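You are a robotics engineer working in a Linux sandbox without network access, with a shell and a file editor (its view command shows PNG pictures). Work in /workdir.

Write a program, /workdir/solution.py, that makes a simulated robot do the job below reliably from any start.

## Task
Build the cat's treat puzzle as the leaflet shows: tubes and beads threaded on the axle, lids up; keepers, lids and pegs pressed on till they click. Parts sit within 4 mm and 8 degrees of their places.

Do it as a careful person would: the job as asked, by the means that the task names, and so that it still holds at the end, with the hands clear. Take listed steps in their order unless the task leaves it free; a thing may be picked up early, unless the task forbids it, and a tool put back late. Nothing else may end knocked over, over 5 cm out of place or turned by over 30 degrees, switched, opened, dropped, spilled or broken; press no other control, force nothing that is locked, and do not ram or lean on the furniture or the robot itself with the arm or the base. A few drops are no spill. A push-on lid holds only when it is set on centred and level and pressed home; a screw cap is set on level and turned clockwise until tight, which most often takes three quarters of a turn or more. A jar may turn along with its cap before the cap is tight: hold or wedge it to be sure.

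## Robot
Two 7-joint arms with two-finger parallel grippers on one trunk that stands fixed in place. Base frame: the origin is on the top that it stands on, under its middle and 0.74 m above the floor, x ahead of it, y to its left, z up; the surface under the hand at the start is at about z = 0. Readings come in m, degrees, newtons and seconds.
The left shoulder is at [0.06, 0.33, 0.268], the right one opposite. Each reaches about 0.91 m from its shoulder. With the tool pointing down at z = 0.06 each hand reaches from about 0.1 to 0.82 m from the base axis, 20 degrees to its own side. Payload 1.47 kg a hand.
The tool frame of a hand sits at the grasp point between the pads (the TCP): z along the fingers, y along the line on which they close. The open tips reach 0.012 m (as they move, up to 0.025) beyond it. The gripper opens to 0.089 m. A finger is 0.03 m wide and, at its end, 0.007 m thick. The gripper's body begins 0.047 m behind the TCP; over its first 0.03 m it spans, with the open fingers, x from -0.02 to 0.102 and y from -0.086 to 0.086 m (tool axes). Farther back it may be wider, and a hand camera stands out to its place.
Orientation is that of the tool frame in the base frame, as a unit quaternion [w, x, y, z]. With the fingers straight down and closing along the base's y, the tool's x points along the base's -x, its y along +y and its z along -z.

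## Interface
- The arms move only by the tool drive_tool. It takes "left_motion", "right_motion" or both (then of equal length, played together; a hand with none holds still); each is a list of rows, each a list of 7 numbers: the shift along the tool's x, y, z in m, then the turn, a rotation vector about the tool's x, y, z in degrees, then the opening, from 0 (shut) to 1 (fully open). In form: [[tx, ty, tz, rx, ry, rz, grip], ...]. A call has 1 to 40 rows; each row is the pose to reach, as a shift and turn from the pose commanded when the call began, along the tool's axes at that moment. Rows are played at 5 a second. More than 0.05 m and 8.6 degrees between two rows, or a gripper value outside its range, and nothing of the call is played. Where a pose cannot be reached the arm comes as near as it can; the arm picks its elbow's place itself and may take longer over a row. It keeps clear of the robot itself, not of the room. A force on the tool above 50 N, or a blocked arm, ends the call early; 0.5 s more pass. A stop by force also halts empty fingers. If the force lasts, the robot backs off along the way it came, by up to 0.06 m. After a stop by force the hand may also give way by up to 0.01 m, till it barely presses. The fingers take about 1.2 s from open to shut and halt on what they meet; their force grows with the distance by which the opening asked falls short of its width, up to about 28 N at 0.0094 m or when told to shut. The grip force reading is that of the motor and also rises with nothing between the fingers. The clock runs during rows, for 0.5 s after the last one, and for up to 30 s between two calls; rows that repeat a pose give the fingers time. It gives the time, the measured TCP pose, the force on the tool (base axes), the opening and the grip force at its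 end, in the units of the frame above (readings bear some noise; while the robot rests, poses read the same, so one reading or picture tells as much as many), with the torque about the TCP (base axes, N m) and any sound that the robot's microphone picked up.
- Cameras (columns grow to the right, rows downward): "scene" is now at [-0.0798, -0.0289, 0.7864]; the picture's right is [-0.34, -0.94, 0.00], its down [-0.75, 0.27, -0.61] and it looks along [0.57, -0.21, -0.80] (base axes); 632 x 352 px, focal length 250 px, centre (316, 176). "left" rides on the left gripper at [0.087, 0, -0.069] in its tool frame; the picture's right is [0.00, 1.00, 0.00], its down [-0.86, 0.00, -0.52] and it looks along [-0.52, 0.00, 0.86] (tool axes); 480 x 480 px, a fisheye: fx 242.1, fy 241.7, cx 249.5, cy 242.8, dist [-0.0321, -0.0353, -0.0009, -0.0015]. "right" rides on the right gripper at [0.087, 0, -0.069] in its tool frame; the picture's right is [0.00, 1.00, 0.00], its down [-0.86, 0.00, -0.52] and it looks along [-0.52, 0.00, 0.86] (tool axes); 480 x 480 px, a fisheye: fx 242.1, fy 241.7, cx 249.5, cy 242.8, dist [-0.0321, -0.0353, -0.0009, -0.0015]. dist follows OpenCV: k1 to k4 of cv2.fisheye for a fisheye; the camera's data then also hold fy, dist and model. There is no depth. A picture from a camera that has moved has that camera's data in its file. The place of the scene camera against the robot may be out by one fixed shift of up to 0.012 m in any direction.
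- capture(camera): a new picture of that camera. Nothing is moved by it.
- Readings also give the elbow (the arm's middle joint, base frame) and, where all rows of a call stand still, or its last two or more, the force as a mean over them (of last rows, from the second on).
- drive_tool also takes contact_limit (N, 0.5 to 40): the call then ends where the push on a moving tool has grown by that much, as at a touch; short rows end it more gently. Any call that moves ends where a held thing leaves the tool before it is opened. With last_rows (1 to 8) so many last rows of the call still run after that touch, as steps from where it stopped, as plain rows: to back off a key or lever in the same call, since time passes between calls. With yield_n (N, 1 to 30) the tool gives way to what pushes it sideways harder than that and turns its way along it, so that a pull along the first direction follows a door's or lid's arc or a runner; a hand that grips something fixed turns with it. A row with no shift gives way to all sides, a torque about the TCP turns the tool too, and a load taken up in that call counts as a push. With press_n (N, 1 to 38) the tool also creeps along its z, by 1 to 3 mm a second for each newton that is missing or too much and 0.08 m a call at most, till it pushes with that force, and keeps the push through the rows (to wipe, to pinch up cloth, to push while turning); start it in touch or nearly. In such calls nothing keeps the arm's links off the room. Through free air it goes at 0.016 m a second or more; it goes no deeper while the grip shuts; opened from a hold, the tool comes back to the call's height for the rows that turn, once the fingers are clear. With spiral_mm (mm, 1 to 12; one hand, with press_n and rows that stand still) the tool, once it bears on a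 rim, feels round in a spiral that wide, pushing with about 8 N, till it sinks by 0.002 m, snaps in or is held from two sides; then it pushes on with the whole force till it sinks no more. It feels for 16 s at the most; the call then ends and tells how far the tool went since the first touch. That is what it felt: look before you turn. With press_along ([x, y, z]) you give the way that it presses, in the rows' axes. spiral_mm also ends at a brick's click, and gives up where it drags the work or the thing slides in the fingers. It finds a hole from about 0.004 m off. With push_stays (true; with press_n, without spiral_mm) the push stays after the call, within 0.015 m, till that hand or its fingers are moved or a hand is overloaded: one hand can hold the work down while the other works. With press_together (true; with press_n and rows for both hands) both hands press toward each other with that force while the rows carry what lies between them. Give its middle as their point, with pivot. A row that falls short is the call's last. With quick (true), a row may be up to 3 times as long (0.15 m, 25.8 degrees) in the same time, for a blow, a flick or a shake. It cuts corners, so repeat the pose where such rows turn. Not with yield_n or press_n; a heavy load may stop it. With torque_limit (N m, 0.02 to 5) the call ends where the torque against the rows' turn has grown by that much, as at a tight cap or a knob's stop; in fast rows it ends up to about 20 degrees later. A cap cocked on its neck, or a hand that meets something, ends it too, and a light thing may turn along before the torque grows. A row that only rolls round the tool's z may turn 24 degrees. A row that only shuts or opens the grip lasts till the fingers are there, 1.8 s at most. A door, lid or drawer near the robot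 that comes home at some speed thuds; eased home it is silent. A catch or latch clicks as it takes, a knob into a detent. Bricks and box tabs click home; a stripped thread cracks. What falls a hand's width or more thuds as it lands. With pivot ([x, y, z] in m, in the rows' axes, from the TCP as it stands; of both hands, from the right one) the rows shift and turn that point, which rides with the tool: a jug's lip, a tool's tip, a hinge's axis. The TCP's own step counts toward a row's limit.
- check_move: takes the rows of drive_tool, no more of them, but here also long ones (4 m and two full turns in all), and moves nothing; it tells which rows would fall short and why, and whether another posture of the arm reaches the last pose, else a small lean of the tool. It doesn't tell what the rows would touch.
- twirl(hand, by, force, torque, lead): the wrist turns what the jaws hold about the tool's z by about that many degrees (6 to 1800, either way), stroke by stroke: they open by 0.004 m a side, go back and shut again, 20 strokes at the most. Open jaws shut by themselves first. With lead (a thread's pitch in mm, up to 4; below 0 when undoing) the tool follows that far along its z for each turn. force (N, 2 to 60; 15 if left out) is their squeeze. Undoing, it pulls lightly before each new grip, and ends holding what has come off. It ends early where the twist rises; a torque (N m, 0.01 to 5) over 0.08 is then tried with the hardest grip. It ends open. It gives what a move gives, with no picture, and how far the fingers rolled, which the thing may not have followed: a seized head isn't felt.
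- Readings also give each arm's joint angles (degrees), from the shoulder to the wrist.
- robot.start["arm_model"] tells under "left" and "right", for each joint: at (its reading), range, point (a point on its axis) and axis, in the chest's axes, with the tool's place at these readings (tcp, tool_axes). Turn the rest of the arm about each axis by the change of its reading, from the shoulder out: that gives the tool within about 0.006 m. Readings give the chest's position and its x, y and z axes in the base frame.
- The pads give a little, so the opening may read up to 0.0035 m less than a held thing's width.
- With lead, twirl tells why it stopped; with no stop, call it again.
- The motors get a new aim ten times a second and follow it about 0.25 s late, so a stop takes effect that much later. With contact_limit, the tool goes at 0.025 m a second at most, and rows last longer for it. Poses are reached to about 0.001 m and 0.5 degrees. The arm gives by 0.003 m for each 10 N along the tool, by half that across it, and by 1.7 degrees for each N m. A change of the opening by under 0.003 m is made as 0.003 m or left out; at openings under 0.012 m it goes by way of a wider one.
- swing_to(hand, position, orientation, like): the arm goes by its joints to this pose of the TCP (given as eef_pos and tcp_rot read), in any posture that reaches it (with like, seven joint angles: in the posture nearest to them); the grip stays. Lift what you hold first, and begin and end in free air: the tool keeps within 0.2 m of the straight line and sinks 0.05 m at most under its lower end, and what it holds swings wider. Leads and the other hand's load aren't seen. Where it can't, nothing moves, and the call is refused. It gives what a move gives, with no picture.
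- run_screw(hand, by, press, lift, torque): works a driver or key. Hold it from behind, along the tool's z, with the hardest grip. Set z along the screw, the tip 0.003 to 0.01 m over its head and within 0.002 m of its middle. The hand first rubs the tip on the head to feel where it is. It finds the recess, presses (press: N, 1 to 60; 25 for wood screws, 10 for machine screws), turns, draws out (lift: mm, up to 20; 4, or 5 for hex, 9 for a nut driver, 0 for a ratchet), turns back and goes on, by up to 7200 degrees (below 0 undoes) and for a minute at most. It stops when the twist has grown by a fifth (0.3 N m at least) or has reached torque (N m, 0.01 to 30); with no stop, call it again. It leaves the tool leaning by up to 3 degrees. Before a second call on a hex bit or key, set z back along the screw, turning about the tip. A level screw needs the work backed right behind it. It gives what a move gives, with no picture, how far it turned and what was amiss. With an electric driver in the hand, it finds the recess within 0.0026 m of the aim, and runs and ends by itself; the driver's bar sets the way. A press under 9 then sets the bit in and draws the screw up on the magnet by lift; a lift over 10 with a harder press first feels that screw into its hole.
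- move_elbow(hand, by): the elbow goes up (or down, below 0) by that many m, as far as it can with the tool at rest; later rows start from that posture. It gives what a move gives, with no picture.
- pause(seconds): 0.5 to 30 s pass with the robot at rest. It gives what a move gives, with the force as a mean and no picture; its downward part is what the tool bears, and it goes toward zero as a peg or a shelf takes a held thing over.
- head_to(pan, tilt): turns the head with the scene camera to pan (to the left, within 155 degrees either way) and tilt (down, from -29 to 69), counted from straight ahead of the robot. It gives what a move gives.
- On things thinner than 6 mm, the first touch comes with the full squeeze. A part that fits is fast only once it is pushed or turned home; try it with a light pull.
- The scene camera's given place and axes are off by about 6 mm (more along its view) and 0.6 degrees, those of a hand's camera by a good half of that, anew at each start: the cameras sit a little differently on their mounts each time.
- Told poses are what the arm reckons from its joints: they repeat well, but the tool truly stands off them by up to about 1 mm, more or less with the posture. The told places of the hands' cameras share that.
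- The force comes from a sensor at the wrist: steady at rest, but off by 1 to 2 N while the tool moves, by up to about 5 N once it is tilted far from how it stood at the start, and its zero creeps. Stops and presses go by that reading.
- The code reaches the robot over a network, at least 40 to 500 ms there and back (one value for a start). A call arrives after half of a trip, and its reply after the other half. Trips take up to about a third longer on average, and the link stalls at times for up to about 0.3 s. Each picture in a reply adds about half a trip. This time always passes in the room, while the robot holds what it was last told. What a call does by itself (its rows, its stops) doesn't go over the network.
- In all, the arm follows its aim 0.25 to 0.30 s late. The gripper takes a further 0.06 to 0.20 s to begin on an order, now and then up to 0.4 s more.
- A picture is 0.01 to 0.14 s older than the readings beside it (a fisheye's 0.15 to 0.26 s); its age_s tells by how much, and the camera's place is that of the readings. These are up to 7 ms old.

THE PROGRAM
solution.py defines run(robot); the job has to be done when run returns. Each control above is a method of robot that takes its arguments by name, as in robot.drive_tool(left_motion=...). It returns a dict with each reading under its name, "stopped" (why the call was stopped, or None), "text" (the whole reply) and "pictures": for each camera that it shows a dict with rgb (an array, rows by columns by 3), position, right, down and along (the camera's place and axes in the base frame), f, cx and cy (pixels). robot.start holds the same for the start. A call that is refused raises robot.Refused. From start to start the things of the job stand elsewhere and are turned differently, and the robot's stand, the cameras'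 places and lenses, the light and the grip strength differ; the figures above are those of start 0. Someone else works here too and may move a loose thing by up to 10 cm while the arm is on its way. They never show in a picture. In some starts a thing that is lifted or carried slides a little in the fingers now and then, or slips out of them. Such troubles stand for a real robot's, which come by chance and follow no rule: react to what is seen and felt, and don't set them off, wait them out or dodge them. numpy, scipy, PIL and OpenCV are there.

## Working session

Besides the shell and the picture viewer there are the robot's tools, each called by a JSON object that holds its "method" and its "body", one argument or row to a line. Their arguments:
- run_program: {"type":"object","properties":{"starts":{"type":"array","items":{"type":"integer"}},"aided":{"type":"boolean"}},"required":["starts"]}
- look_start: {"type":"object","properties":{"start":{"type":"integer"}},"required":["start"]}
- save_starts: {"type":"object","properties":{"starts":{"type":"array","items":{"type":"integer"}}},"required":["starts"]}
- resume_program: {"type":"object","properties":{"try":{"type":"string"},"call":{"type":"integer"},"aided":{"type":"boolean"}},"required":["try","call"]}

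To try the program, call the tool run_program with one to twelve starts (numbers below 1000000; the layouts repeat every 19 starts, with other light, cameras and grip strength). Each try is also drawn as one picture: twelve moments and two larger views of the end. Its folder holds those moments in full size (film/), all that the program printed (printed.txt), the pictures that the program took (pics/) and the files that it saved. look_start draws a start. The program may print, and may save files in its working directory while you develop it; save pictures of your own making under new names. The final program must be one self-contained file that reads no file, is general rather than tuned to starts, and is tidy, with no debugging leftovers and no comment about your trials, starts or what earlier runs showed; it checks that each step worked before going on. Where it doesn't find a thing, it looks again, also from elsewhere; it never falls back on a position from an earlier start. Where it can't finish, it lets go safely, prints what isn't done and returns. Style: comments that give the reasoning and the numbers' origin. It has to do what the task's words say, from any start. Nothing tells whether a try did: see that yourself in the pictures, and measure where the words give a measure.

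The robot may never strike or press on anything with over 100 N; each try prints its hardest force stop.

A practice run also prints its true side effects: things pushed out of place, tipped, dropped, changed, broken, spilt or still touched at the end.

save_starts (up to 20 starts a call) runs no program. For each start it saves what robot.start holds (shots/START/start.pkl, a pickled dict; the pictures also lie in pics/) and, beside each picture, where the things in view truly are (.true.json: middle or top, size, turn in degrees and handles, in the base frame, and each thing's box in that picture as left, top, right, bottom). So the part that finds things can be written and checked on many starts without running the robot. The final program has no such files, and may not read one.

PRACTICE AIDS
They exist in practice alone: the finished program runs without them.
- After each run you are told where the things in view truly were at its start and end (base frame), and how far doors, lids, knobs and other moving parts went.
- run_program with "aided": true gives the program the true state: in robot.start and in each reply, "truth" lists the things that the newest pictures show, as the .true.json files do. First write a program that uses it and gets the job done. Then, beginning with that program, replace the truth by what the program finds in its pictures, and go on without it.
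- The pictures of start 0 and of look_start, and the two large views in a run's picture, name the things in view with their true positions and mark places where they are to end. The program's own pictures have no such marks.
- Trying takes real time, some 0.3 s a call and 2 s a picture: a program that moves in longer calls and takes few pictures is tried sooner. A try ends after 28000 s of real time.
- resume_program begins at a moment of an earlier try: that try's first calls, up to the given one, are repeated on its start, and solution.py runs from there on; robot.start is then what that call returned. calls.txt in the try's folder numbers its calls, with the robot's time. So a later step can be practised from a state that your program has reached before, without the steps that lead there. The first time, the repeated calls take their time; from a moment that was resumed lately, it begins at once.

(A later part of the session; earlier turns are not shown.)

```bash
cd /workdir/dev; wc -l *.py; cat core.py
```

```text
  321 core.py
  243 core_old.py
   44 dbg.py
   13 e1.py
   33 e2.py
   35 e3.py
   28 e4.py
  114 e5.py
   25 kin.py
   39 lib0.py
   13 mont.py
  119 motion.py
   22 parts.py
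    8 t1.py
   28 t2.py
   23 t3.py
   23 t4.py
   20 t5.py
    7 t6.py
   17 t7.py
   27 t8.py
   50 vis.py
 1252 total
import numpy as np
import cv2
from scipy.spatial import ConvexHull
from scipy.spatial.transform import Rotation

MM = 0.001
X, Y, Z = np.eye(3)


# ---------------------------------------------------------------- geometry

def turn(axis, degrees):
    return Rotation.from_rotvec(np.asarray(axis) * np.radians(degrees)).as_matrix()


def nearest_rotation(m):
    u, _, v = np.linalg.svd(m)
    return u @ v


def wrap(degrees, period=360.0):
    return (degrees + period / 2) % period - period / 2


def unit(v):
    return v / np.linalg.norm(v, axis=-1, keepdims=True)


class Pose:
    """A rigid placement. a * b composes two; a * points places points."""

    def __init__(self, p=(0, 0, 0), R=np.eye(3)):
        self.p, self.R = np.array(p, float), np.array(R, float)

    def __mul__(self, other):
        if isinstance(other, Pose):
            return Pose(self.p + self.R @ other.p, self.R @ other.R)
        return np.asarray(other, float) @ self.R.T + self.p

    def inverse(self):
        return Pose(-self.R.T @ self.p, self.R.T)

    def shifted(self, by):
        return Pose(self.p + by, self.R)

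    def nudged(self, six):
        """Shifted and turned (rotation vector, radians) in its own axes."""
        return self * Pose(six[:3], Rotation.from_rotvec(six[3:]).as_matrix())

    @property
    def yaw(self):
        return np.degrees(np.arctan2(self.R[1, 0], self.R[0, 0]))

    @property
    def tilt(self):
        return np.degrees(np.arccos(np.clip(self.R[2, 2], -1, 1)))


def standing(p, yaw=0.0):
    return Pose(p, turn(Z, yaw))


class Solid:
    """A convex piece of a part, from its corner points in mm."""

    def __init__(self, corners):
        self.corners = np.array(corners, float) * MM
        hull = ConvexHull(self.corners)
        self.faces = hull.equations
        self.planes = np.unique(self.faces.round(7), axis=0)
        edges = [(i, j, *np.delete(hull.simplices[i], k))
                 for i, beside in enumerate(hull.neighbors) for k, j in enumerate(beside)
                 if i < j and self.faces[i, :3] @ self.faces[j, :3] < 0.99999]
        self.edges = np.array(edges)

    def rim(self, eye, spacing):
        """Points on the outline as seen from eye, and the way out of it at each."""
        facing = self.faces[:, :3] @ eye + self.faces[:, 3] > 0
        edges = self.edges[facing[self.edges[:, 0]] != facing[self.edges[:, 1]]]
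        a, b = self.corners[edges[:, 2]], self.corners[edges[:, 3]]
        out = unit(np.cross(a - eye, b - a))
        out *= np.sign(((a - self.corners.mean(0)) * out).sum(1))[:, None]
        length = np.linalg.norm(b - a, axis=1)
        end = np.cumsum(length)
        at = np.arange(spacing / 2, length.sum(), spacing)
        i = np.searchsorted(end, at)
        return b[i] + (a - b)[i] * ((end[i] - at) / length[i])[:, None], out[i]

    def blocks(self, eye, points, reach=np.inf):
        """Which lines of sight from eye through points meet the solid (reach 1: before the point)."""
        height = self.planes[:, :3] @ eye + self.planes[:, 3]
        rate = (points - eye) @ self.planes[:, :3].T + 1e-12
        t = -height / rate
        enter = np.where(rate < 0, t, 0).max(1, initial=0)
        leave = np.where(rate > 0, t, reach).min(1, initial=reach)
        return enter < leave

    def holds(self, points):
        return (points @ self.planes[:, :3].T + self.planes[:, 3] < 0).all(-1)


def box(x, y, z):
    return Solid([(a, b, c) for a in x for b in y for c in z])


def lathe(profile, axis=2, at=(0, 0, 0)):
    """A round solid from (place along the axis, radius) pairs."""
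    a = np.radians(np.arange(0, 360, 10))
    rings = np.vstack([np.c_[r * np.cos(a), r * np.sin(a), np.full(len(a), h)] for h, r in profile])
    return Solid(np.roll(rings, axis - 2, axis=1) + at)


def slab(x, y, profile):
    """A plate with rounded corners, centred at plus and minus x and y, from (height, radius) pairs."""
    a = np.radians(np.linspace(0, 90, 10))
    return Solid([(i * (x + r * c), j * (y + r * s), h)
                  for c, s in zip(np.cos(a), np.sin(a)) for i in (-1, 1) for j in (-1, 1) for h, r in profile])


# ---------------------------------------------------------------- pictures

class View:
    """A hand camera's fisheye picture. mount corrects the camera's told place."""

    def __init__(self, picture, mount):
        self.rgb = picture["rgb"].astype(np.float32)
        axes = np.array([picture["right"], picture["down"], picture["along"]]).T
        self.told = Pose(picture["position"], nearest_rotation(axes))
        self.focal = np.array([picture["f"], picture["fy"]])
        self.centre = np.array([picture["cx"], picture["cy"]])
        self.lens = np.r_[picture["dist"][::-1], 1.0]
        self.mount = mount
        self.screens = []

    @property
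    def eye(self):
        return self.told.nudged(self.mount)

    def project(self, points, eye=None):
        q = (eye or self.eye).inverse() * points
        side = np.hypot(q[..., 0], q[..., 1]) + 1e-12
        angle = np.minimum(np.arctan2(side, q[..., 2]), 1.4)
        return q[..., :2] * (angle * np.polyval(self.lens, angle ** 2) / side)[..., None] * self.focal + self.centre

    def rays(self, pixels):
        q = (np.asarray(pixels, float) - self.centre) / self.focal
        bent = np.hypot(q[..., 0], q[..., 1]) + 1e-12
        angle = bent
        for _ in range(10):
            angle = bent / np.polyval(self.lens, np.minimum(angle, 1.4) ** 2)
        return np.concatenate([q * (np.sin(angle) / bent)[..., None], np.cos(angle)[..., None]], -1) @ self.eye.R.T

    def at_height(self, pixels, z):
        rays, eye = self.rays(pixels), self.eye.p
        return eye + rays * ((z - eye[2]) / np.minimum(rays[..., 2], -1e-3))[..., None]

    def sample(self, pixels):
        p = pixels.astype(np.float32).reshape(len(pixels), -1, 2)
        return cv2.remap(self.rgb, p[..., 0], p[..., 1], cv2.INTER_LINEAR).reshape(*pixels.shape[:-1], 3)

    def shows(self, points):
        """Which points lie inside the picture's circle and are not behind a screen such as the hand."""
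        eye = self.eye
        pixels = self.project(points, eye)
        shown = (np.linalg.norm(pixels - self.centre, axis=1) < 232) & (abs(pixels - 239.5) < 235).all(1)
        for solids, pose in self.screens:
            back = pose.inverse()
            for solid in solids:
                shown &= ~solid.blocks(back * eye.p, back * points, 1.0)
        return shown


def hsv(rgb):
    h = cv2.cvtColor(rgb.reshape(-1, 1, 3) / np.float32(255), cv2.COLOR_RGB2HSV).reshape(rgb.shape)
    return h[..., 0], h[..., 1], h[..., 2]


def ramp(x, low, high):
    return np.clip((x - low) / (high - low), 0, 1)


def tint(hue, spread, saturation):
    """A soft test for a colour: hue within spread degrees, saturated at least so much, not black."""
    def test(rgb):
        h, s, v = hsv(rgb)
        return (ramp(abs(wrap(h - hue)), spread + 5, spread - 5) * ramp(s, saturation - 0.08, saturation + 0.08)
                * ramp(v, 0.05, 0.11))
    return test


def whiteness(rgb):
    """Rises by 1 from the grey mat to white plastic, which is about 1.7 times as bright in any light."""
    return np.log(np.maximum(rgb.min(-1), 50)) / np.log(1.7)


class Part:
    """A part's shape and colour. Its outline is trusted only above the height lit."""

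    def __init__(self, name, solids, colour, lit=-np.inf):
        self.name, self.solids, self.colour, self.lit = name, solids, colour, lit * MM
        self.corners = np.vstack([solid.corners for solid in solids])
        self.middle = (self.corners.min(0) + self.corners.max(0)) / 2

    def outline(self, view, pose):
        """Points of the outline in the part's frame, their pixels and the outward normals there."""
        eye = pose.inverse() * view.eye.p
        spacing = 2.5 * np.linalg.norm(eye - self.middle) / view.focal[0]
        points, outs = [], []
        for solid in self.solids:
            p, out = solid.rim(eye, spacing)
            free = p[:, 2] > self.lit
            for other in self.solids:
                if other is not solid:
                    free &= ~other.blocks(eye, p + out * spacing * 0.4)
            points.append(p[free])
            outs.append(out[free])
        points, outs = np.vstack(points), np.vstack(outs)
        shown = view.shows(pose * points)
        points, outs = points[shown], outs[shown]
        pixels = view.project(pose * points)
        along = view.project(pose * (points + 1e-4 * unit(np.cross(points - eye, outs)))) - pixels
        normals = unit(along[:, ::-1] * (1, -1))
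        normals *= np.sign(((view.project(pose * (points + 1e-4 * outs)) - pixels) * normals).sum(1))[:, None]
        return points, pixels, normals

    def edges(self, view, pose, reach):
        """Where the picture shows the outline, searched reach pixels to either side of the model's."""
        points, pixels, normals = self.outline(view, pose)
        if not len(points):
            return points, pixels, normals, 0
        steps = np.arange(-reach - 4, reach + 4.1, 0.5)
        line = pixels[:, None] + normals[:, None] * steps[:, None]
        aside = normals[:, None, ::-1] * (0.8, -0.8)
        strip = (view.sample(line - aside) + view.sample(line) + view.sample(line + aside)) / 3
        window = np.lib.stride_tricks.sliding_window_view
        own = window(self.colour(strip), 17, axis=1)
        colours = window(strip, 17, axis=1)
        change = np.linalg.norm(colours[..., 5:8].mean(-1) - colours[..., 9:12].mean(-1), axis=-1)
        drop = own[..., 3:7].mean(-1) - own[..., 10:14].mean(-1)
        merit = drop * np.sqrt(change) * (1 - 0.4 * (steps[8:-8] / reach) ** 2)
        rows, best = np.arange(len(points)), merit.argmax(1)
        # Blur mixes the colours of both sides; the edge lies where the mix is even.
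        profile = colours[rows, best]
        inner, outer = profile[..., 3:6].mean(-1), profile[..., 11:14].mean(-1)
        span = inner - outer
        share = ((profile[..., 5:12] - outer[..., None]) * span[..., None]).sum(1) / ((span ** 2).sum(1)[:, None] + 1)
        offset = steps[8:-8][best] + 0.5 * np.clip(share, -0.2, 1.2).sum(1) - 1.75
        seen = (drop[rows, best] > 0.3) & (np.linalg.norm(span, axis=1) > 12)
        return points[seen], (pixels + normals * offset[:, None])[seen], normals[seen], len(points)


def fit(arrange, count, reaches):
    """Lay outlines on the pictures' edges. arrange(u) gives (part, view, pose) triples for count unknowns,
    each scaled so that 1 is a likely error. Returns u and the share of the outlines that then lies on edges."""
    u = np.zeros(count)
    for reach in reaches:
        found = [part.edges(view, pose, reach) for part, view, pose in arrange(u)]

        def misses(u):
            return np.concatenate([((view.project(pose * points) - pixels) * normals).sum(1)
                                   for (_, view, pose), (points, pixels, normals, _) in zip(arrange(u), found)])
        for _ in range(4):
            miss = misses(u)
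            rates = np.array([misses(u + 1e-3 * e) - miss for e in np.eye(count)]) / 1e-3
            weighted = rates / (1 + (4 * miss / reach) ** 2)
            # Errors of 0.3 px that run alike along an edge: all points together count as some 30.
            doubt = 0.3 ** 2 * max(len(miss) / 30, 1)
            u = u - np.linalg.solve(weighted @ rates.T + doubt * np.eye(count), weighted @ miss + doubt * u)
    return u, (abs(misses(u)) < 1).sum() / max(sum(edges[3] for edges in found), 12)


def refine(part, views, pose, slack, frame=None, reaches=(7, 3, 2)):
    """The pose that fits best and how well. slack: likely errors in mm and degrees along and about
    the axes of frame, by default the room's axes at the part's middle."""
    frame = frame or Pose(pose * part.middle)
    ways = np.diag(np.r_[np.multiply(slack[:3], MM), np.radians(slack[3:])])[np.flatnonzero(slack)]
    within = frame.inverse() * pose

    def placed(u):
        return frame.nudged(u @ ways) * within

    def arrange(u):
        there = placed(u)
        return [(part, view, there) for view in views]
    u, match = fit(arrange, len(ways), reaches)
    return placed(u), match


def search(part, views, around, radius, shapes, count):
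    """The count likeliest places within radius of around. shapes are poses at x = y = 0 to be tried.
    A place is likely where the part's colour fills its level cuts and stops outside them on all four sides."""
    size = np.linalg.norm(np.ptp(part.corners, axis=0))
    cell = np.clip(size / 50, 0.0015, 0.003)

    def grid(half, z):
        line = np.arange(-round(half / cell), round(half / cell) + 1) * cell
        return np.stack(np.broadcast_arrays(line[:, None], line, z), -1)
    middle = np.r_[around[:2], 0]
    places = grid(radius + size / 2, 0) + middle
    layers, best, choice = {}, np.full(places.shape[:2], -np.inf), np.zeros(places.shape[:2], int)
    for k, shape in enumerate(shapes):
        heights = (shape * part.corners[part.corners[:, 2] > part.lit])[:, 2]
        contrasts = []
        for z in np.unique((heights.min() + np.ptp(heights) * np.array([0.2, 0.5, 0.8])).round(3)):
            if z not in layers:
                layers[z] = np.min([part.colour(view.sample(view.project(places + z * Z))) for view in views], 0)
            cut = grid(size / 2 + 3 * cell, z)
            inside = np.any([solid.holds(shape.inverse() * cut) for solid in part.solids], 0).astype(np.uint8)
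            if inside.any():
                beside = cv2.dilate(inside, np.ones((5, 5))) > inside
                level = cut[..., :2] @ turn(Z, shape.yaw)[:2, :2]
                a, b = np.moveaxis(level / (abs(level[inside > 0]).max(0) + cell), -1, 0)
                sides = [beside & side for side in (a >= abs(b), -a >= abs(b), b > abs(a), -b > abs(a))]
                contrasts.append([cv2.filter2D(layers[z], -1, inside / inside.sum() - side / max(side.sum(), 1))
                                  for side in sides])
        score = 1 - np.exp(-3 * np.mean(contrasts, 0)).mean(0)
        choice[score > best] = k
        best = np.maximum(best, score)
    peaks = (best == cv2.dilate(best, np.ones((9, 9)))) & (best > 0.1) & (np.linalg.norm(places - middle, axis=-1) < radius)
    order = np.argsort(-best[peaks])[:count]
    return [shapes[k].shifted(p) for k, p in zip(choice[peaks][order], places[peaks][order])]
```

```bash
cd /workdir/dev; cat parts.py motion.py
```

```text
# ---------------------------------------------------------------- the kit
# Sizes in mm, as measured on the parts. Each part's origin is the middle of its foot, z up.

def tube(name, colour):
    """x runs along the hubs."""
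    return Part(name + " tube", [lathe([(0, 18.5), (4, 19.3), (88, 19.7)]), lathe([(-28, 8.8), (28, 8.8)], 0, (0, 0, 65.3))], colour)


BASE = Part("base", [slab(120, 70, [(0, 30), (13.6, 30), (15, 28.6)])], tint(175, 22, 0.2), lit=13.5)
UPRIGHT = Part("upright", [box((-8, 8), (-20, 20), (0, 128))], whiteness)
UPRIGHT_TOP = Part("upright", [box((-8, 8), (-20, 20), (126.8, 128))], whiteness)
KEEPER = Part("keeper", [box((-11.3, 11.3), (-23.3, 23.3), (0, 14.5))], tint(224, 20, 0.4))
LID = Part("lid", [lathe([(11.8, 22.6), (13, 22.6)])], whiteness)
PEG = Part("peg", [lathe([(0, 9.85), (12, 10.45), (30, 9.5), (44, 6.4)])], tint(49, 13, 0.5))
BEAD = Part("bead", [lathe([(0, 9.2), (19, 9.2)])], tint(1, 12, 0.36))
CUP = Part("cup", [lathe([(0, 21.2), (6, 21.2)]), lathe([(6, 21.2), (34.5, 28)])], tint(343, 16, 0.26))
ORANGE = tube("orange", tint(24, 12, 0.64))
GREEN = tube("green", tint(95, 28, 0.36))
PURPLE = tube("purple", tint(282, 25, 0.26))
AXLE = Part("axle", [lathe([(-117.5, 5), (117.5, 5)], 0)], whiteness)


# ---------------------------------------------------------------- the hands

FULL_OPENING = 0.0887
DOWN = np.diag([1.0, -1.0, -1.0])


def tool(p, yaw, pitch=0.0):
    """A hand pointing down, its camera side towards yaw; pitch leans the fingers away from the camera."""
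    return Pose(p, turn(Z, yaw) @ turn(Y, pitch) @ DOWN)


def heading(pose):
    """The yaw of tool(), read from the line on which the fingers close."""
    return np.degrees(np.arctan2(pose.R[0, 1], -pose.R[1, 1]))


def tip(opening):
    """How far the fingertips reach beyond the TCP. They swing on links 55 mm long: 12 mm when open, 24 when shut."""
    return np.sqrt(0.055 ** 2 - (opening / 2 - 0.0089) ** 2) - 0.030


def hand_shape(opening):
    """Fingers, knuckles and body in the tool's frame, a little larger than they look from the camera."""
    inner, end = opening / 2 / MM + 1.2, tip(opening) / MM
    solids = [box((-25, 35), (-70, 70), (-75, -49))]
    for side in (-1, 1):
        solids.append(Solid([(x, side * (inner + y), end + z) for x in (-17, 17)
                             for y, z in ((0, 1), (7, 1), (12, -20), (15, -45), (0, -60))]))
        solids.append(Solid([(x, side * y, z) for x in (-19, 19)
                             for y, z in ((inner, end - 36), (inner + 18, end - 36), (inner + 42, -50), (5, -55))]))
    return solids


class Hand:
    def __init__(self, robot, side):
        self.robot, self.side = robot, side
        self.model = robot.start["arm_model"][side]
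        self.chest = np.array(robot.start["chest position"])
        self.mount = np.zeros(6)
        self.read(robot.start)
        self.opening = min(self.width, FULL_OPENING)

    def read(self, reply):
        w, *xyz = reply[self.side + "_tcp_rot"]
        self.pose = Pose(reply[self.side + "_eef_pos"], Rotation.from_quat([*xyz, w]).as_matrix())
        self.force = np.array(reply[self.side + "_wrist_force"])
        self.moment = np.array(reply[self.side + "_moment"])
        self.width = reply[self.side + "_gripper_width"]
        self.joints = np.array(reply[self.side + "_joint angles"])
        self.reply = reply
        return reply

    def picture(self):
        view = View(self.robot.capture(camera=self.side)["pictures"][self.side], self.mount)
        view.screens.append((hand_shape(self.width), self.pose))
        return view

    def kinematics(self, joints):
        """The tool's pose, and each joint's point and axis, at these joint angles."""
        chain, points, axes = Pose(self.chest), [], []
        for point, axis, by in zip(self.model["point"], self.model["axis"], joints - self.model["at"]):
            points.append(chain * point)
            axes.append(chain.R @ axis)
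            spin = turn(unit(np.array(axis)), by)
            chain = chain * Pose(point - spin @ point, spin)
        hand = Pose(self.model["tcp"], nearest_rotation(np.array(self.model["tool_axes"]).T))
        return chain * hand, np.array(points), np.array(axes)

    def elbow_up(self, goal):
        """Joint angles for goal with the elbow high (third joint straight), and how far they miss it."""
        joints = np.array([0.0, 10, 0, 90, 0, 80, 0])
        low, high = np.array(self.model["range"]).T
        moving = [0, 1, 3, 4, 5, 6]
        for _ in range(60):
            pose, points, axes = self.kinematics(joints)
            miss = np.r_[goal.p - pose.p, 0.3 * Rotation.from_matrix(goal.R @ pose.R.T).as_rotvec()]
            if np.linalg.norm(miss) < 1e-4:
                break
            rates = np.r_[np.cross(axes, pose.p - points).T, 0.3 * axes.T][:, moving]
            step = np.linalg.solve(rates.T @ rates + 2e-4 * np.eye(6), rates.T @ miss)
            joints[moving] += np.degrees(step) * min(1, 0.3 / abs(step).max())
            joints = np.clip(joints, low, high)
        return joints, np.linalg.norm(miss)

    def swing(self, goal):
        x, y, z, w = Rotation.from_matrix(goal.R).as_quat()
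        self.read(self.robot.swing_to(hand=self.side, position=goal.p.tolist(), orientation=[w, x, y, z],
                                      like=self.elbow_up(goal)[0].tolist()))

    def rows(self, goals, step):
        """Rows through the goals. Yaw never goes by way of 180 degrees, where the wrist's range ends."""
        rows, last, back = [], self.pose, self.pose.inverse()
        for goal in goals:
            a, b = heading(last), heading(goal)
            lean = Rotation.from_matrix(turn(Z, -b) @ goal.R @ last.R.T @ turn(Z, a)).as_rotvec(degrees=True)
            swept = np.hypot(b - a + lean[2], np.linalg.norm(lean[:2]))
            count = int(max(1, np.ceil(np.linalg.norm(goal.p - last.p) / step), np.ceil(swept / 8)))
            for k in np.arange(1, count + 1) / count:
                R = turn(Z, a + (b - a) * k) @ turn(lean, k) @ turn(Z, -a) @ last.R
                row = back * Pose(last.p + (goal.p - last.p) * k, R)
                rows.append([*row.p, *Rotation.from_matrix(row.R).as_rotvec(degrees=True), self.opening / FULL_OPENING])
            last = goal
        return np.array(rows).tolist()

    def drive(self, rows, **options):
        return self.read(self.robot.drive_tool(**{self.side + "_motion": rows}, **options))

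    def move(self, *goals, step=0.045, **options):
        rows = self.rows(goals, step)
        if len(rows) > 39 and len(goals) > 1:
            self.move(*goals[:-1], step=step, **options)
            return self.move(goals[-1], step=step, **options)
        return self.drive(rows + rows[-1:], **options)

    def grip(self, opening):
        self.opening = opening
        self.drive([[0, 0, 0, 0, 0, 0, opening / FULL_OPENING]] * 2)
```

```bash
cd /workdir/dev; cat dbg.py e5.py vis.py
```

```text
import pickle, time as _t, os as _os, re as _re
np.set_printoptions(precision=4,suppress=True,linewidth=200)
_known={}; _count=[0]; LABEL=['']
def _watch(truth):
    for t in truth or []:
        c=np.r_[t['centre'],t['tilt']/1000]; K=_known.setdefault(t['name'],[])
        if not any(np.linalg.norm(c-k)<0.0025 for k in K):
            if _count[0]>0: print(f"      truth {t['name']} {t['centre']} yaw {t['yaw']} tilt {t['tilt']}")
            K.append(c)
def _picture(h):
    r=h.robot.capture(camera=h.side); pic=r['pictures'][h.side]
    if not _known: _watch(h.robot.start.get('truth'))
    _count[0]+=1
    pickle.dump({'pic':pic,'truth':r.get('truth'),'side':h.side,'mount':h.mount.copy(),'label':LABEL[0],'state':{'p':h.pose.p,'R':h.pose.R,'w':h.width}},open(f'v{_count[0]:03d}.pkl','wb'))
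    print(f"   pic {_count[0]} {h.side[0]} {LABEL[0]} t={h.reply['time']}"); _watch(r.get('truth'))
    v=View(pic,h.mount); v.screens.append((hand_shape(h.width),h.pose)); v.truth=r.get('truth'); return v
Hand.picture=_picture
def snap(h,name): LABEL[0]=name; return h.picture()
def say(h,label,goal=None):
    e='' if goal is None else f"err {np.round((h.pose.p-goal.p)*1000,1)} {np.round(Rotation.from_matrix(h.pose.R@goal.R.T).as_rotvec(degrees=True),1)}"
    extra={k:(v[:90] if isinstance(v,str) else v) for k,v in h.reply.items() if not k.startswith(('left_','right_','chest','head','left j','right j')) and k not in('text','pictures','truth','arm_model') and v is not None}
    more=[l for l in h.reply['text'].split('\n') if not _re.match('(time|left|right|chest|head|stopped)',l)]
    print(label,h.side[0],h.pose.p,e,'F',h.force,'w',h.width,'J',h.joints.round(0),extra,*more)
CAMP=np.array([0.087,0,-0.069]); CAMA=unit(np.array([-0.52,0,0.855]))
def lookpose(tgt,dist,yaw,pitch):
    R=tool((0,0,0),yaw,pitch).R
    return Pose(np.array(tgt)-R@CAMA*dist-R@CAMP,R)
def settle(h,g,label=None):
    for k in range(3):
        h.move(g)
        if label: say(h,f'  {label} settle{k}',g)
        if np.linalg.norm((h.pose.p-g.p)[:2])<0.0003 and k: break
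def weigh(h,label):
    h.read(h.robot.pause(seconds=1.0)); say(h,label)
def steps(h,d,n,stop=30):
    f0=h.force.copy(); k=0
    for i in range(n):
        row=[*map(float,h.pose.R.T@np.array(d)),0,0,0,h.opening/FULL_OPENING]
        h.drive([row,row,row]); say(h,f'   step{i}'); k+=1
        if np.linalg.norm(h.force-f0)>stop or h.reply['stopped']: break
    return k
def unsteps(h,d,k):
    h.drive([[*map(float,h.pose.R.T@np.array(d)*-k),0,0,0,h.opening/FULL_OPENING]]*2)

def calibrate(h,looks):
    c=np.array([0.53,-0.2,0.015]); V=[]; pose=None
    for d,y,p in looks:
        g=lookpose(c,d,y,p); h.move(g); V.append(snap(h,'cal'))
        if pose is None:
            pose=search(BASE,V,c,0.17,[standing((0,0,0),y) for y in range(0,180,6)],1)[0]
            pose,m=refine(BASE,V,pose,(20,20,0,0,0,8),reaches=(12,5,2)); c=pose*[0,0,.015]+(0.05*Y if h.side=='left' else 0)
    def arrange(u):
        h.mount[:]=u[:6]*np.repeat([0.004,0.007],3)
        there=pose.nudged(np.r_[u[6:9]*[.01,.01,.001],0,0,u[9]*0.05])
        return [(BASE,v,there) for v in V]
    u,m=fit(arrange,10,(12,6,3,2)); pose=arrange(u)[0][2]; print('CAL',h.side,h.mount*1000,pose.p,pose.yaw,m)
    return standing([*pose.p[:2],0],pose.yaw)
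def rebase(h,B,label):
    v=snap(h,label); q,m=refine(BASE,[v],B,(5,5,0,0,0,3))
    print('  base',(q.p-B.p)*1000,round(q.yaw-B.yaw,2),round(m,2))
    if m<0.55:
        c=search(BASE,[v],B.p,0.13,[standing((0,0,0),B.yaw+y) for y in range(-30,31,5)],1)[0]
        q,m=refine(BASE,[v],c,(20,20,0,0,0,8),reaches=(12,5,2)); print('  BASE MOVED',q.p,q.yaw,m)
    return q,v
def true(v,name,near):
    T=[t for t in v.truth if name in t['name']]
    if not T: return None
    t=min(T,key=lambda t:np.linalg.norm(np.array(t['centre'][:2])-near[:2]))
    return standing([*t['centre'][:2],t['foot_top_z'][0]],t['yaw']) if t['tilt']<3 else None
def take(h,part,name,pose,hz,yawoff,opening,hover,yaw=None):
    """pose: foot frame"""
    for k in range(3):
        y=wrap(pose.yaw+yawoff,180) if yaw is None else yaw
        if yawoff==0 and yaw is None: y=wrap(pose.yaw-90,180)+90
        h.opening=opening
        h.move(tool([*pose.p[:2],max(hover,0.2)],y),tool([*pose.p[:2],hover],y)); v=snap(h,'hover '+name)
        t=true(v,name,pose.p) if name!='peg' else pose
        if t is None: return None
        if np.linalg.norm(t.p-pose.p)>0.006: print('  MOVED',name,(t.p-pose.p)*1000); pose=t; continue
        q,m=refine(part,[v],t,(3,3,0,0,0,3 if yaw is None else 0)); print('  hover fit',name,(q.p-t.p)*1000,round(q.yaw-t.yaw,1),round(m,2))
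        pose=q if m>0.7 else t
        break
    g=tool([*pose.p[:2],pose.p[2]+hz],y); h.move(g.shifted(0.02*Z),step=0.03); h.move(g,contact_limit=4); say(h,' down',g); h.grip(0); say(h,' grip',g)
    held=h.pose.inverse()*pose; held.p[1]=0
    h.move(g.shifted(0.03*Z),step=0.015); h.move(tool([*pose.p[:2],0.28 if name=='upright' else 0.21],y),step=0.03); say(h,' lifted'); snap(h,'lifted '+name)
    return held,pose
def put(h,held,B,local,gap,name,yaw=None,stop=18):
    z=h.pose.p[2]
    for k in range(3):
        goal=B*local; g=goal*held.inverse(); g=tool(g.p,heading(g) if yaw is None else yaw)
        if yaw is not None: g=tool(goal.p-g.R@held.p,yaw)
        h.move(tool([*g.p[:2],z],heading(g)),g.shifted((gap+0.025)*Z),step=0.04); say(h,' over',g.shifted((gap+0.025)*Z))
        if h.width<0.003: print('  LOST',name); snap(h,'lost'); h.move(tool([*h.pose.p[:2],0.3],0,-20)); snap(h,'lost'); return None,B
        B2,v=rebase(h,B,'over '+name); moved=np.linalg.norm(B2.p-B.p)>0.005; B=B2
        if not moved: break
        h.move(tool([*h.pose.p[:2],z],heading(g)))
    goal=B*local; g=goal*held.inverse(); g=tool(g.p,heading(g)) if yaw is None else tool(goal.p-tool(g.p,yaw).R@held.p,yaw)
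    settle(h,g.shifted((gap+0.003)*Z),name); h.move(g.shifted(-0.002*Z),contact_limit=4); say(h,' touch',g)
    d=[0,0,-.002]; k=steps(h,d,8,stop); snap(h,'seated '+name); unsteps(h,d,k)
    return g,B
def press(h,p,yaw,name):
    h.move(tool([*h.pose.p[:2],p[2]+0.045],heading(h.pose)),step=0.02); snap(h,'set '+name); h.grip(0)
    g=tool(p+tip(0)*Z,yaw); h.move(g.shifted(0.012*Z)); h.move(g.shifted(-0.004*Z),contact_limit=3); say(h,' finger',g)
    out=unit(np.r_[g.p[:2]-[0.06,-0.33],0]); d=-0.003*Z-0.0006*out; k=steps(h,d,8,36); unsteps(h,d,k); say(h,' eased',g)
    h.move(g.shifted(0.04*Z)); snap(h,'pressed '+name); h.move(tool([*g.p[:2],0.22],yaw))
def run(robot):
    L,R=Hand(robot,'left'),Hand(robot,'right')
    L.swing(tool([0.42,0.22,0.28],0)); say(L,'ready'); R.swing(tool([0.50,-0.30,0.28],0)); say(R,'ready')
    B=calibrate(R,[(.28,0,-25),(.25,90,-15),(.2,45,15),(.25,-80,-15),(.18,0,-20)])
    R.move(tool([0.5,-0.4,0.28],0)); R.move(lookpose([0.52,-0.6,0.008],0.33,0,-31)); v=snap(R,'right mat')
    ups=sorted([t for t in v.truth if t['name']=='upright'],key=lambda t:t['centre'][0]); allt=v.truth
    pegs=[refine(PEG,[v],c,(5,5,0,0,0,0)) for c in search(PEG,[v],(0.5,-0.52),0.12,[standing((0,0,.008))],5)]; pegs=[p for p,m in pegs if m>0.8]; print('pegs',len(pegs))
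    print('ups',[(c.p,c.yaw) for c in search(UPRIGHT_TOP,[v],(0.5,-0.62),0.15,[standing((0,0,.008),y) for y in range(0,180,15)],3)])
    placed=[]
    for t in ups[::-1]:
        p=standing([*t['centre'][:2],0.008],t['yaw']); s=-1 if t['yaw']>0 else 1
        R.move(tool([p.p[0]-0.087,p.p[1],0.2],0)); snap(R,'top upright')
        r=take(R,UPRIGHT_TOP,'upright',p,0.120,90,0.04,0.19)
        if not r: continue
        g,B=put(R,r[0],B,standing([s*.1155,.05,.015],0 if s<0 else 180),0.026,'upright')
        if g is None: continue
        R.grip(0.04); R.move(R.pose.shifted(0.06*Z),step=0.02); snap(R,'set upright'); R.move(tool([*R.pose.p[:2],0.25],heading(R.pose))); placed.append(s)
    R.move(tool([0.5,-0.5,0.28],0))
    calibrate(L,[(.28,0,-20),(.28,90,5),(.22,50,20),(.27,-100,-31),(.25,-50,-35)])
    L.move(tool([0.5,0.05,0.28],0)); L.move(lookpose([0.56,0.13,0.008],0.33,0,-31)); v=snap(L,'left mat')
    for part,name,spot in ((GREEN,'green',(0.32,0.12)),):
        r=take(L,part,name,true(v,name,np.zeros(2)),0.072,0,0.062,0.145)
        if r:
            g=tool([*spot,0.072],90); L.move(g.shifted(0.12*Z),g.shifted(0.01*Z)); say(L,' over'); snap(L,'over green'); L.move(g.shifted(-.003*Z),contact_limit=3); say(L,' touch',g); L.grip(0.062); L.move(g.shifted(0.1*Z)); snap(L,'set green')
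    t=[t for t in v.truth if t['name']=='axle'][0]
    for k in range(2):
        A=standing(t['centre'],wrap(t['yaw'],180)); p=A*[-.1175+.016-.015,0,0]
        L.opening=0.03; L.move(tool([*p[:2],0.2],A.yaw),tool([*p[:2],0.12],A.yaw)); v=snap(L,'hover axle'); t2=[t for t in v.truth if t['name']=='axle'][0]
        if t2['centre']==t['centre']: break
        t=t2
    L.move(tool([*p[:2],0.05],A.yaw)); L.move(tool([*p[:2],0.036],A.yaw),contact_limit=4); L.grip(0); say(L,' grip'); L.move(tool([*p[:2],0.06],A.yaw),step=0.01); L.move(tool([*p[:2],0.2],A.yaw),step=0.02); snap(L,'lifted axle')
    L.move(tool([0.35,0.2,0.2],-45),tool([0.32,0.38,0.2],-90),tool([0.32,0.40,0.082],-90),step=0.03); say(L,' station'); snap(L,'station axle')
    for t,s in zip([t for t in allt if 'keeper' in t['name']],placed):
        R.move(tool([*R.pose.p[:2],0.22],heading(R.pose)))
        r=take(R,KEEPER,'keeper',standing([*t['centre'][:2],0.008],wrap(t['yaw']-90,180)+90),0.0225,0,0.058,0.085)
        if not r: continue
        g,B=put(R,r[0],B,standing([s*.1155,.05,.1325],0),0.0105,'keeper',stop=12)
        if g is None: continue
        R.grip(0.058); press(R,B*[s*.1155,.05,.147],heading(g),'keeper')
    snap(L,'station axle')
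    for p,xy in zip(pegs,((-.12,-.068),(.024,-.036))):
        r=take(R,PEG,'peg',p,0.034,90,0.036,0.10,yaw=0)
        if not r: continue
        g,B=put(R,r[0],B,standing([*xy,.015],0),0.01,'peg',yaw=B.yaw-90,stop=12)
        if g is None: continue
        R.grip(0.036); press(R,B*[*xy,.059],heading(g),'peg')
    t=[t for t in allt if 'cup' in t['name']][0]
    r=take(R,CUP,'cup',standing([*t['centre'][:2],0.008]),0.036,90,0.072,0.10,yaw=0)
    if r:
        g,B=put(R,r[0],B,standing([.1,-.052,.015],0),0.006,'cup',yaw=B.yaw-90,stop=8)
        R.grip(0.072); R.move(R.pose.shifted(0.07*Z),step=0.02); snap(R,'set cup'); R.move(tool([*R.pose.p[:2],0.25],0))
    snap(L,'station axle'); say(L,'end')
import pickle,time,glob,json
exec(open('/workdir/dev/core.py').read()); exec(open('/workdir/dev/parts.py').read()); exec(open('/workdir/dev/motion.py').read())
np.set_printoptions(precision=4,suppress=True,linewidth=170)
def load(p,cal=None):
    d=pickle.load(open(p,'rb')); v=View(d['pic'],np.zeros(6) if cal is None else cal); v.state=d.get('state'); v.truth=d.get('truth'); v.d=d
    if v.state: v.hand=Pose(v.state['p'],v.state['R']); v.screens=[(hand_shape(v.state['w']),v.hand)]
    return v
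def plane(s,o,ex,ey,w,h,res):
    a,b=np.meshgrid(np.arange(-w/2,w/2,res),np.arange(-h/2,h/2,res))
    uv=s.project(np.array(o)+a[...,None]*np.array(ex)+b[...,None]*np.array(ey)).astype(np.float32)
    return cv2.remap(s.rgb,uv[...,0],uv[...,1],cv2.INTER_CUBIC).clip(0,255).astype(np.uint8)
def grid(im,w,h,res,step=0.005):
    im=im[:,:,::-1].copy(); o=im.copy()
    for k in range(-int(w/2/step),int(w/2/step)+1):
        x=int(round((k*step+w/2)/res)); cv2.line(o,(x,0),(x,im.shape[0]),(255,255,0) if k else (0,0,255),1)
        if k%2==0:
            for q in(im,o): cv2.putText(q,str(int(round(k*step*1000))),(x+2,12),0,0.4,(0,0,255),1)
    for k in range(-int(h/2/step),int(h/2/step)+1):
        y=int(round((k*step+h/2)/res)); cv2.line(o,(0,y),(im.shape[1],y),(255,255,0) if k else (0,0,255),1)
        if k%2==0:
            for q in(im,o): cv2.putText(q,str(int(round(k*step*1000))),(2,y-2),0,0.4,(0,0,255),1)
    return cv2.addWeighted(im,0.7,o,0.3,0)
def tile(ims,cols,out=None):
    H=max(i.shape[0] for i in ims); W=max(i.shape[1] for i in ims)
    ims=[cv2.copyMakeBorder(i,0,H-i.shape[0],0,W-i.shape[1],0) for i in ims]
    while len(ims)%cols: ims.append(ims[0]*0)
    im=np.vstack([np.hstack(ims[i:i+cols]) for i in range(0,len(ims),cols)])
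    if out: cv2.imwrite(out,im)
    return im
def overlay(v,items,size=600,edges=3,margin=12,label='',full=False):
    px=np.vstack([p.outline(v,q)[1] for p,q in items]+[np.zeros((0,2))])
    if len(px)==0 or full: px=np.array([[0,0],[479,479]]); margin=0
    lo,hi=px.min(0)-margin,px.max(0)+margin; c=(lo+hi)/2; s=size/max(hi-lo)
    M=np.array([[s,0,size/2-s*c[0]],[0,s,size/2-s*c[1]]])
    im=cv2.warpAffine(v.rgb,M,(size,size),flags=cv2.INTER_CUBIC).clip(0,255).astype(np.uint8)[:,:,::-1].copy()
    T=lambda u:tuple(np.round((u*s+M[:,2])*8).astype(int))
    for p,q in items:
        for u in p.outline(v,q)[1]: cv2.circle(im,T(u),10,(255,0,255),-1,cv2.LINE_AA,3)
        if edges:
            for u in p.edges(v,q,edges)[1]: cv2.circle(im,T(u),8,(0,255,0),-1,cv2.LINE_AA,3)
    cv2.putText(im,label,(5,18),0,0.5,(0,255,255),2)
    return im
def views(run,label=None,side=None):
    out=[]
    for p in sorted(glob.glob(f'/workdir/runs/{run}/v*.pkl')):
        d=pickle.load(open(p,'rb'))
        if (label is None or d['label'].startswith(label)) and side in (None,d['side']):
            v=load(p,d['mount'].copy()); v.n=int(p[-7:-4]); v.label=d['label']; out.append(v)
    return out
def true(v,name): return [standing([*t['centre'][:2],t['foot_top_z'][0]],t['yaw']) for t in v.truth if name in t['name']]
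```

```bash
cd /workdir; ls; ls runs v | head -120; cat dev/t5.py; cat shots/0/pics/*scene*.true.json | head -c 5000
```

```text
dev
pics
runs
shots
solution.py
start0
v
runs:
002_start1
003_start0
004_start0
005_start0
006_start0
008_start1
009_start1
009_start2
009_start3

v:
a.png
b.png
m.png
from vis import *
np.set_printoptions(precision=3)
class Rb: pass
def hands(n):
    r=Rb(); r.start=pickle.load(open(f'../shots/{n}/start.pkl','rb')); return Hand(r,'left'),Hand(r,'right')
def things(n):
    T={}
    for c in ('scene','left','right'):
        for t in json.load(open(f'../shots/{n}/pics/000_{c}.true.json'))['things']: T[(t['name'],round(t['centre'][0],2),round(t['centre'][1],2))]=t
    return list(T.values())
if __name__=='__main__':
  for n in range(19):
    L,R=hands(n); s=f'{n} sh {np.array(R.model["point"][1])} '
    for t in things(n):
        if 'treat' in t['name']:
            ok=[p for p in (0,-10,-20,-30,-40,-50) if R.elbow_up(tool([*t['centre'][:2],0.15],t['yaw'],p))[1]<2e-4]
            s+=f" {t['name'][:2]} {t['centre'][:2]} {ok[:1]}"
    print(s)
  for nm,h,g in (('L st',L,tool([.3,.315,.08],90)),('L st',L,tool([.3,.315,.08],90,20)),('R',R,tool([.3,.05,.07],90)),('R',R,tool([.3,.05,.07],90,-40)),('R',R,tool([.3,.07,.07],90,-70)),('R',R,tool([.3,.07,.07],-90,45)),('R',R,tool([.3,.07,.07],-80,45)),('R',R,tool([.45,-.05,.25],-90,45)),('R',R,tool([.45,-.05,.25],90,-70)),('bead',R,tool([.65,-.65,.025],-90,-45)),('bead',R,tool([.65,-.65,.025],0,-45)),('bead',R,tool([.65,-.65,.025],0,20)),('bead',R,tool([.65,-.65,.025],90,20))):
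    j,m=h.elbow_up(g); print(nm,g.p,j.round(),round(m,4),'elbow',h.kinematics(j)[1][3],'wrist',h.kinematics(j)[1][5])
{"time_s": 0.0, "things": [{"name": "cat puzzle base", "centre": [0.542, -0.225, 0.021], "size": [0.3, 0.2, 0.041], "yaw": 108.0, "tilt": 0, "foot_top_z": [0.0, 0.041], "box": [264, 136, 348, 200]}, {"name": "upright", "centre": [0.454, -0.643, 0.072], "size": [0.016, 0.04, 0.128], "yaw": 94.0, "tilt": 0, "foot_top_z": [0.008, 0.136], "box": [405, 127, 423, 156]}, {"name": "upright", "centre": [0.534, -0.638, 0.072], "size": [0.016, 0.04, 0.128], "yaw": -86.0, "tilt": 0, "foot_top_z": [0.008, 0.136], "box": [393, 115, 410, 143]}, {"name": "axle", "centre": [0.548, 0.026, 0.023], "size": [0.235, 0.01, 0.01], "yaw": 5.0, "tilt": 0, "foot_top_z": [0.018, 0.028], "box": [234, 158, 253, 204]}, {"name": "orange treat tube", "centre": [0.541, 0.106, 0.052], "size": [0.056, 0.04, 0.088], "yaw": 95.0, "tilt": 0, "foot_top_z": [0.008, 0.096], "box": [208, 170, 228, 193]}, {"name": "green treat tube", "centre": [0.442, 0.097, 0.052], "size": [0.056, 0.04, 0.088], "yaw": 95.0, "tilt": 0, "foot_top_z": [0.008, 0.096], "box": [214, 192, 234, 215]}, {"name": "purple treat tube", "centre": [0.641, 0.115, 0.052], "size": [0.056, 0.04, 0.088], "yaw": 95.0, "tilt": 0, "foot_top_z": [0.008, 0.096], "box": [204, 153, 222, 172]}, {"name": "spacer bead", "centre": [0.644, -0.64, 0.018], "size": [0.019, 0.018, 0.019], "yaw": 94.0, "tilt": 0, "foot_top_z": [0.008, 0.027]}, {"name": "spacer bead", "centre": [0.64, -0.581, 0.018], "size": [0.019, 0.018, 0.019], "yaw": 94.0, "tilt": 0, "foot_top_z": [0.008, 0.027]}, {"name": "paw cup", "centre": [0.635, -0.491, 0.025], "size": [0.056, 0.055, 0.034], "yaw": 94.0, "tilt": 0, "foot_top_z": [0.008, 0.042], "box": [351, 124, 364, 138]},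 {"name": "axle keeper", "centre": [0.45, -0.573, 0.016], "size": [0.023, 0.047, 0.015], "yaw": 94.0, "tilt": 0, "foot_top_z": [0.008, 0.023], "box": [389, 152, 401, 164]}, {"name": "axle keeper", "centre": [0.529, -0.568, 0.016], "size": [0.023, 0.047, 0.015], "yaw": 94.0, "tilt": 0, "foot_top_z": [0.008, 0.023], "box": [378, 140, 389, 150]}, {"name": "tube lid", "centre": [0.633, 0.204, 0.015], "size": [0.046, 0.045, 0.013], "yaw": 95.0, "tilt": 0, "foot_top_z": [0.008, 0.021], "box": [186, 171, 200, 183]}, {"name": "tube lid", "centre": [0.534, 0.196, 0.015], "size": [0.046, 0.045, 0.013], "yaw": 95.0, "tilt": 0, "foot_top_z": [0.008, 0.021], "box": [189, 191, 204, 203]}, {"name": "tube lid", "centre": [0.434, 0.187, 0.015], "size": [0.046, 0.045, 0.013], "yaw": 95.0, "tilt": 0, "foot_top_z": [0.008, 0.021], "box": [194, 213, 209, 227]}, {"name": "maze peg", "centre": [0.436, -0.519, 0.03], "size": [0.021, 0.021, 0.044], "yaw": 94.0, "tilt": 0, "foot_top_z": [0.008, 0.052], "box": [382, 156, 389, 167]}]}
```

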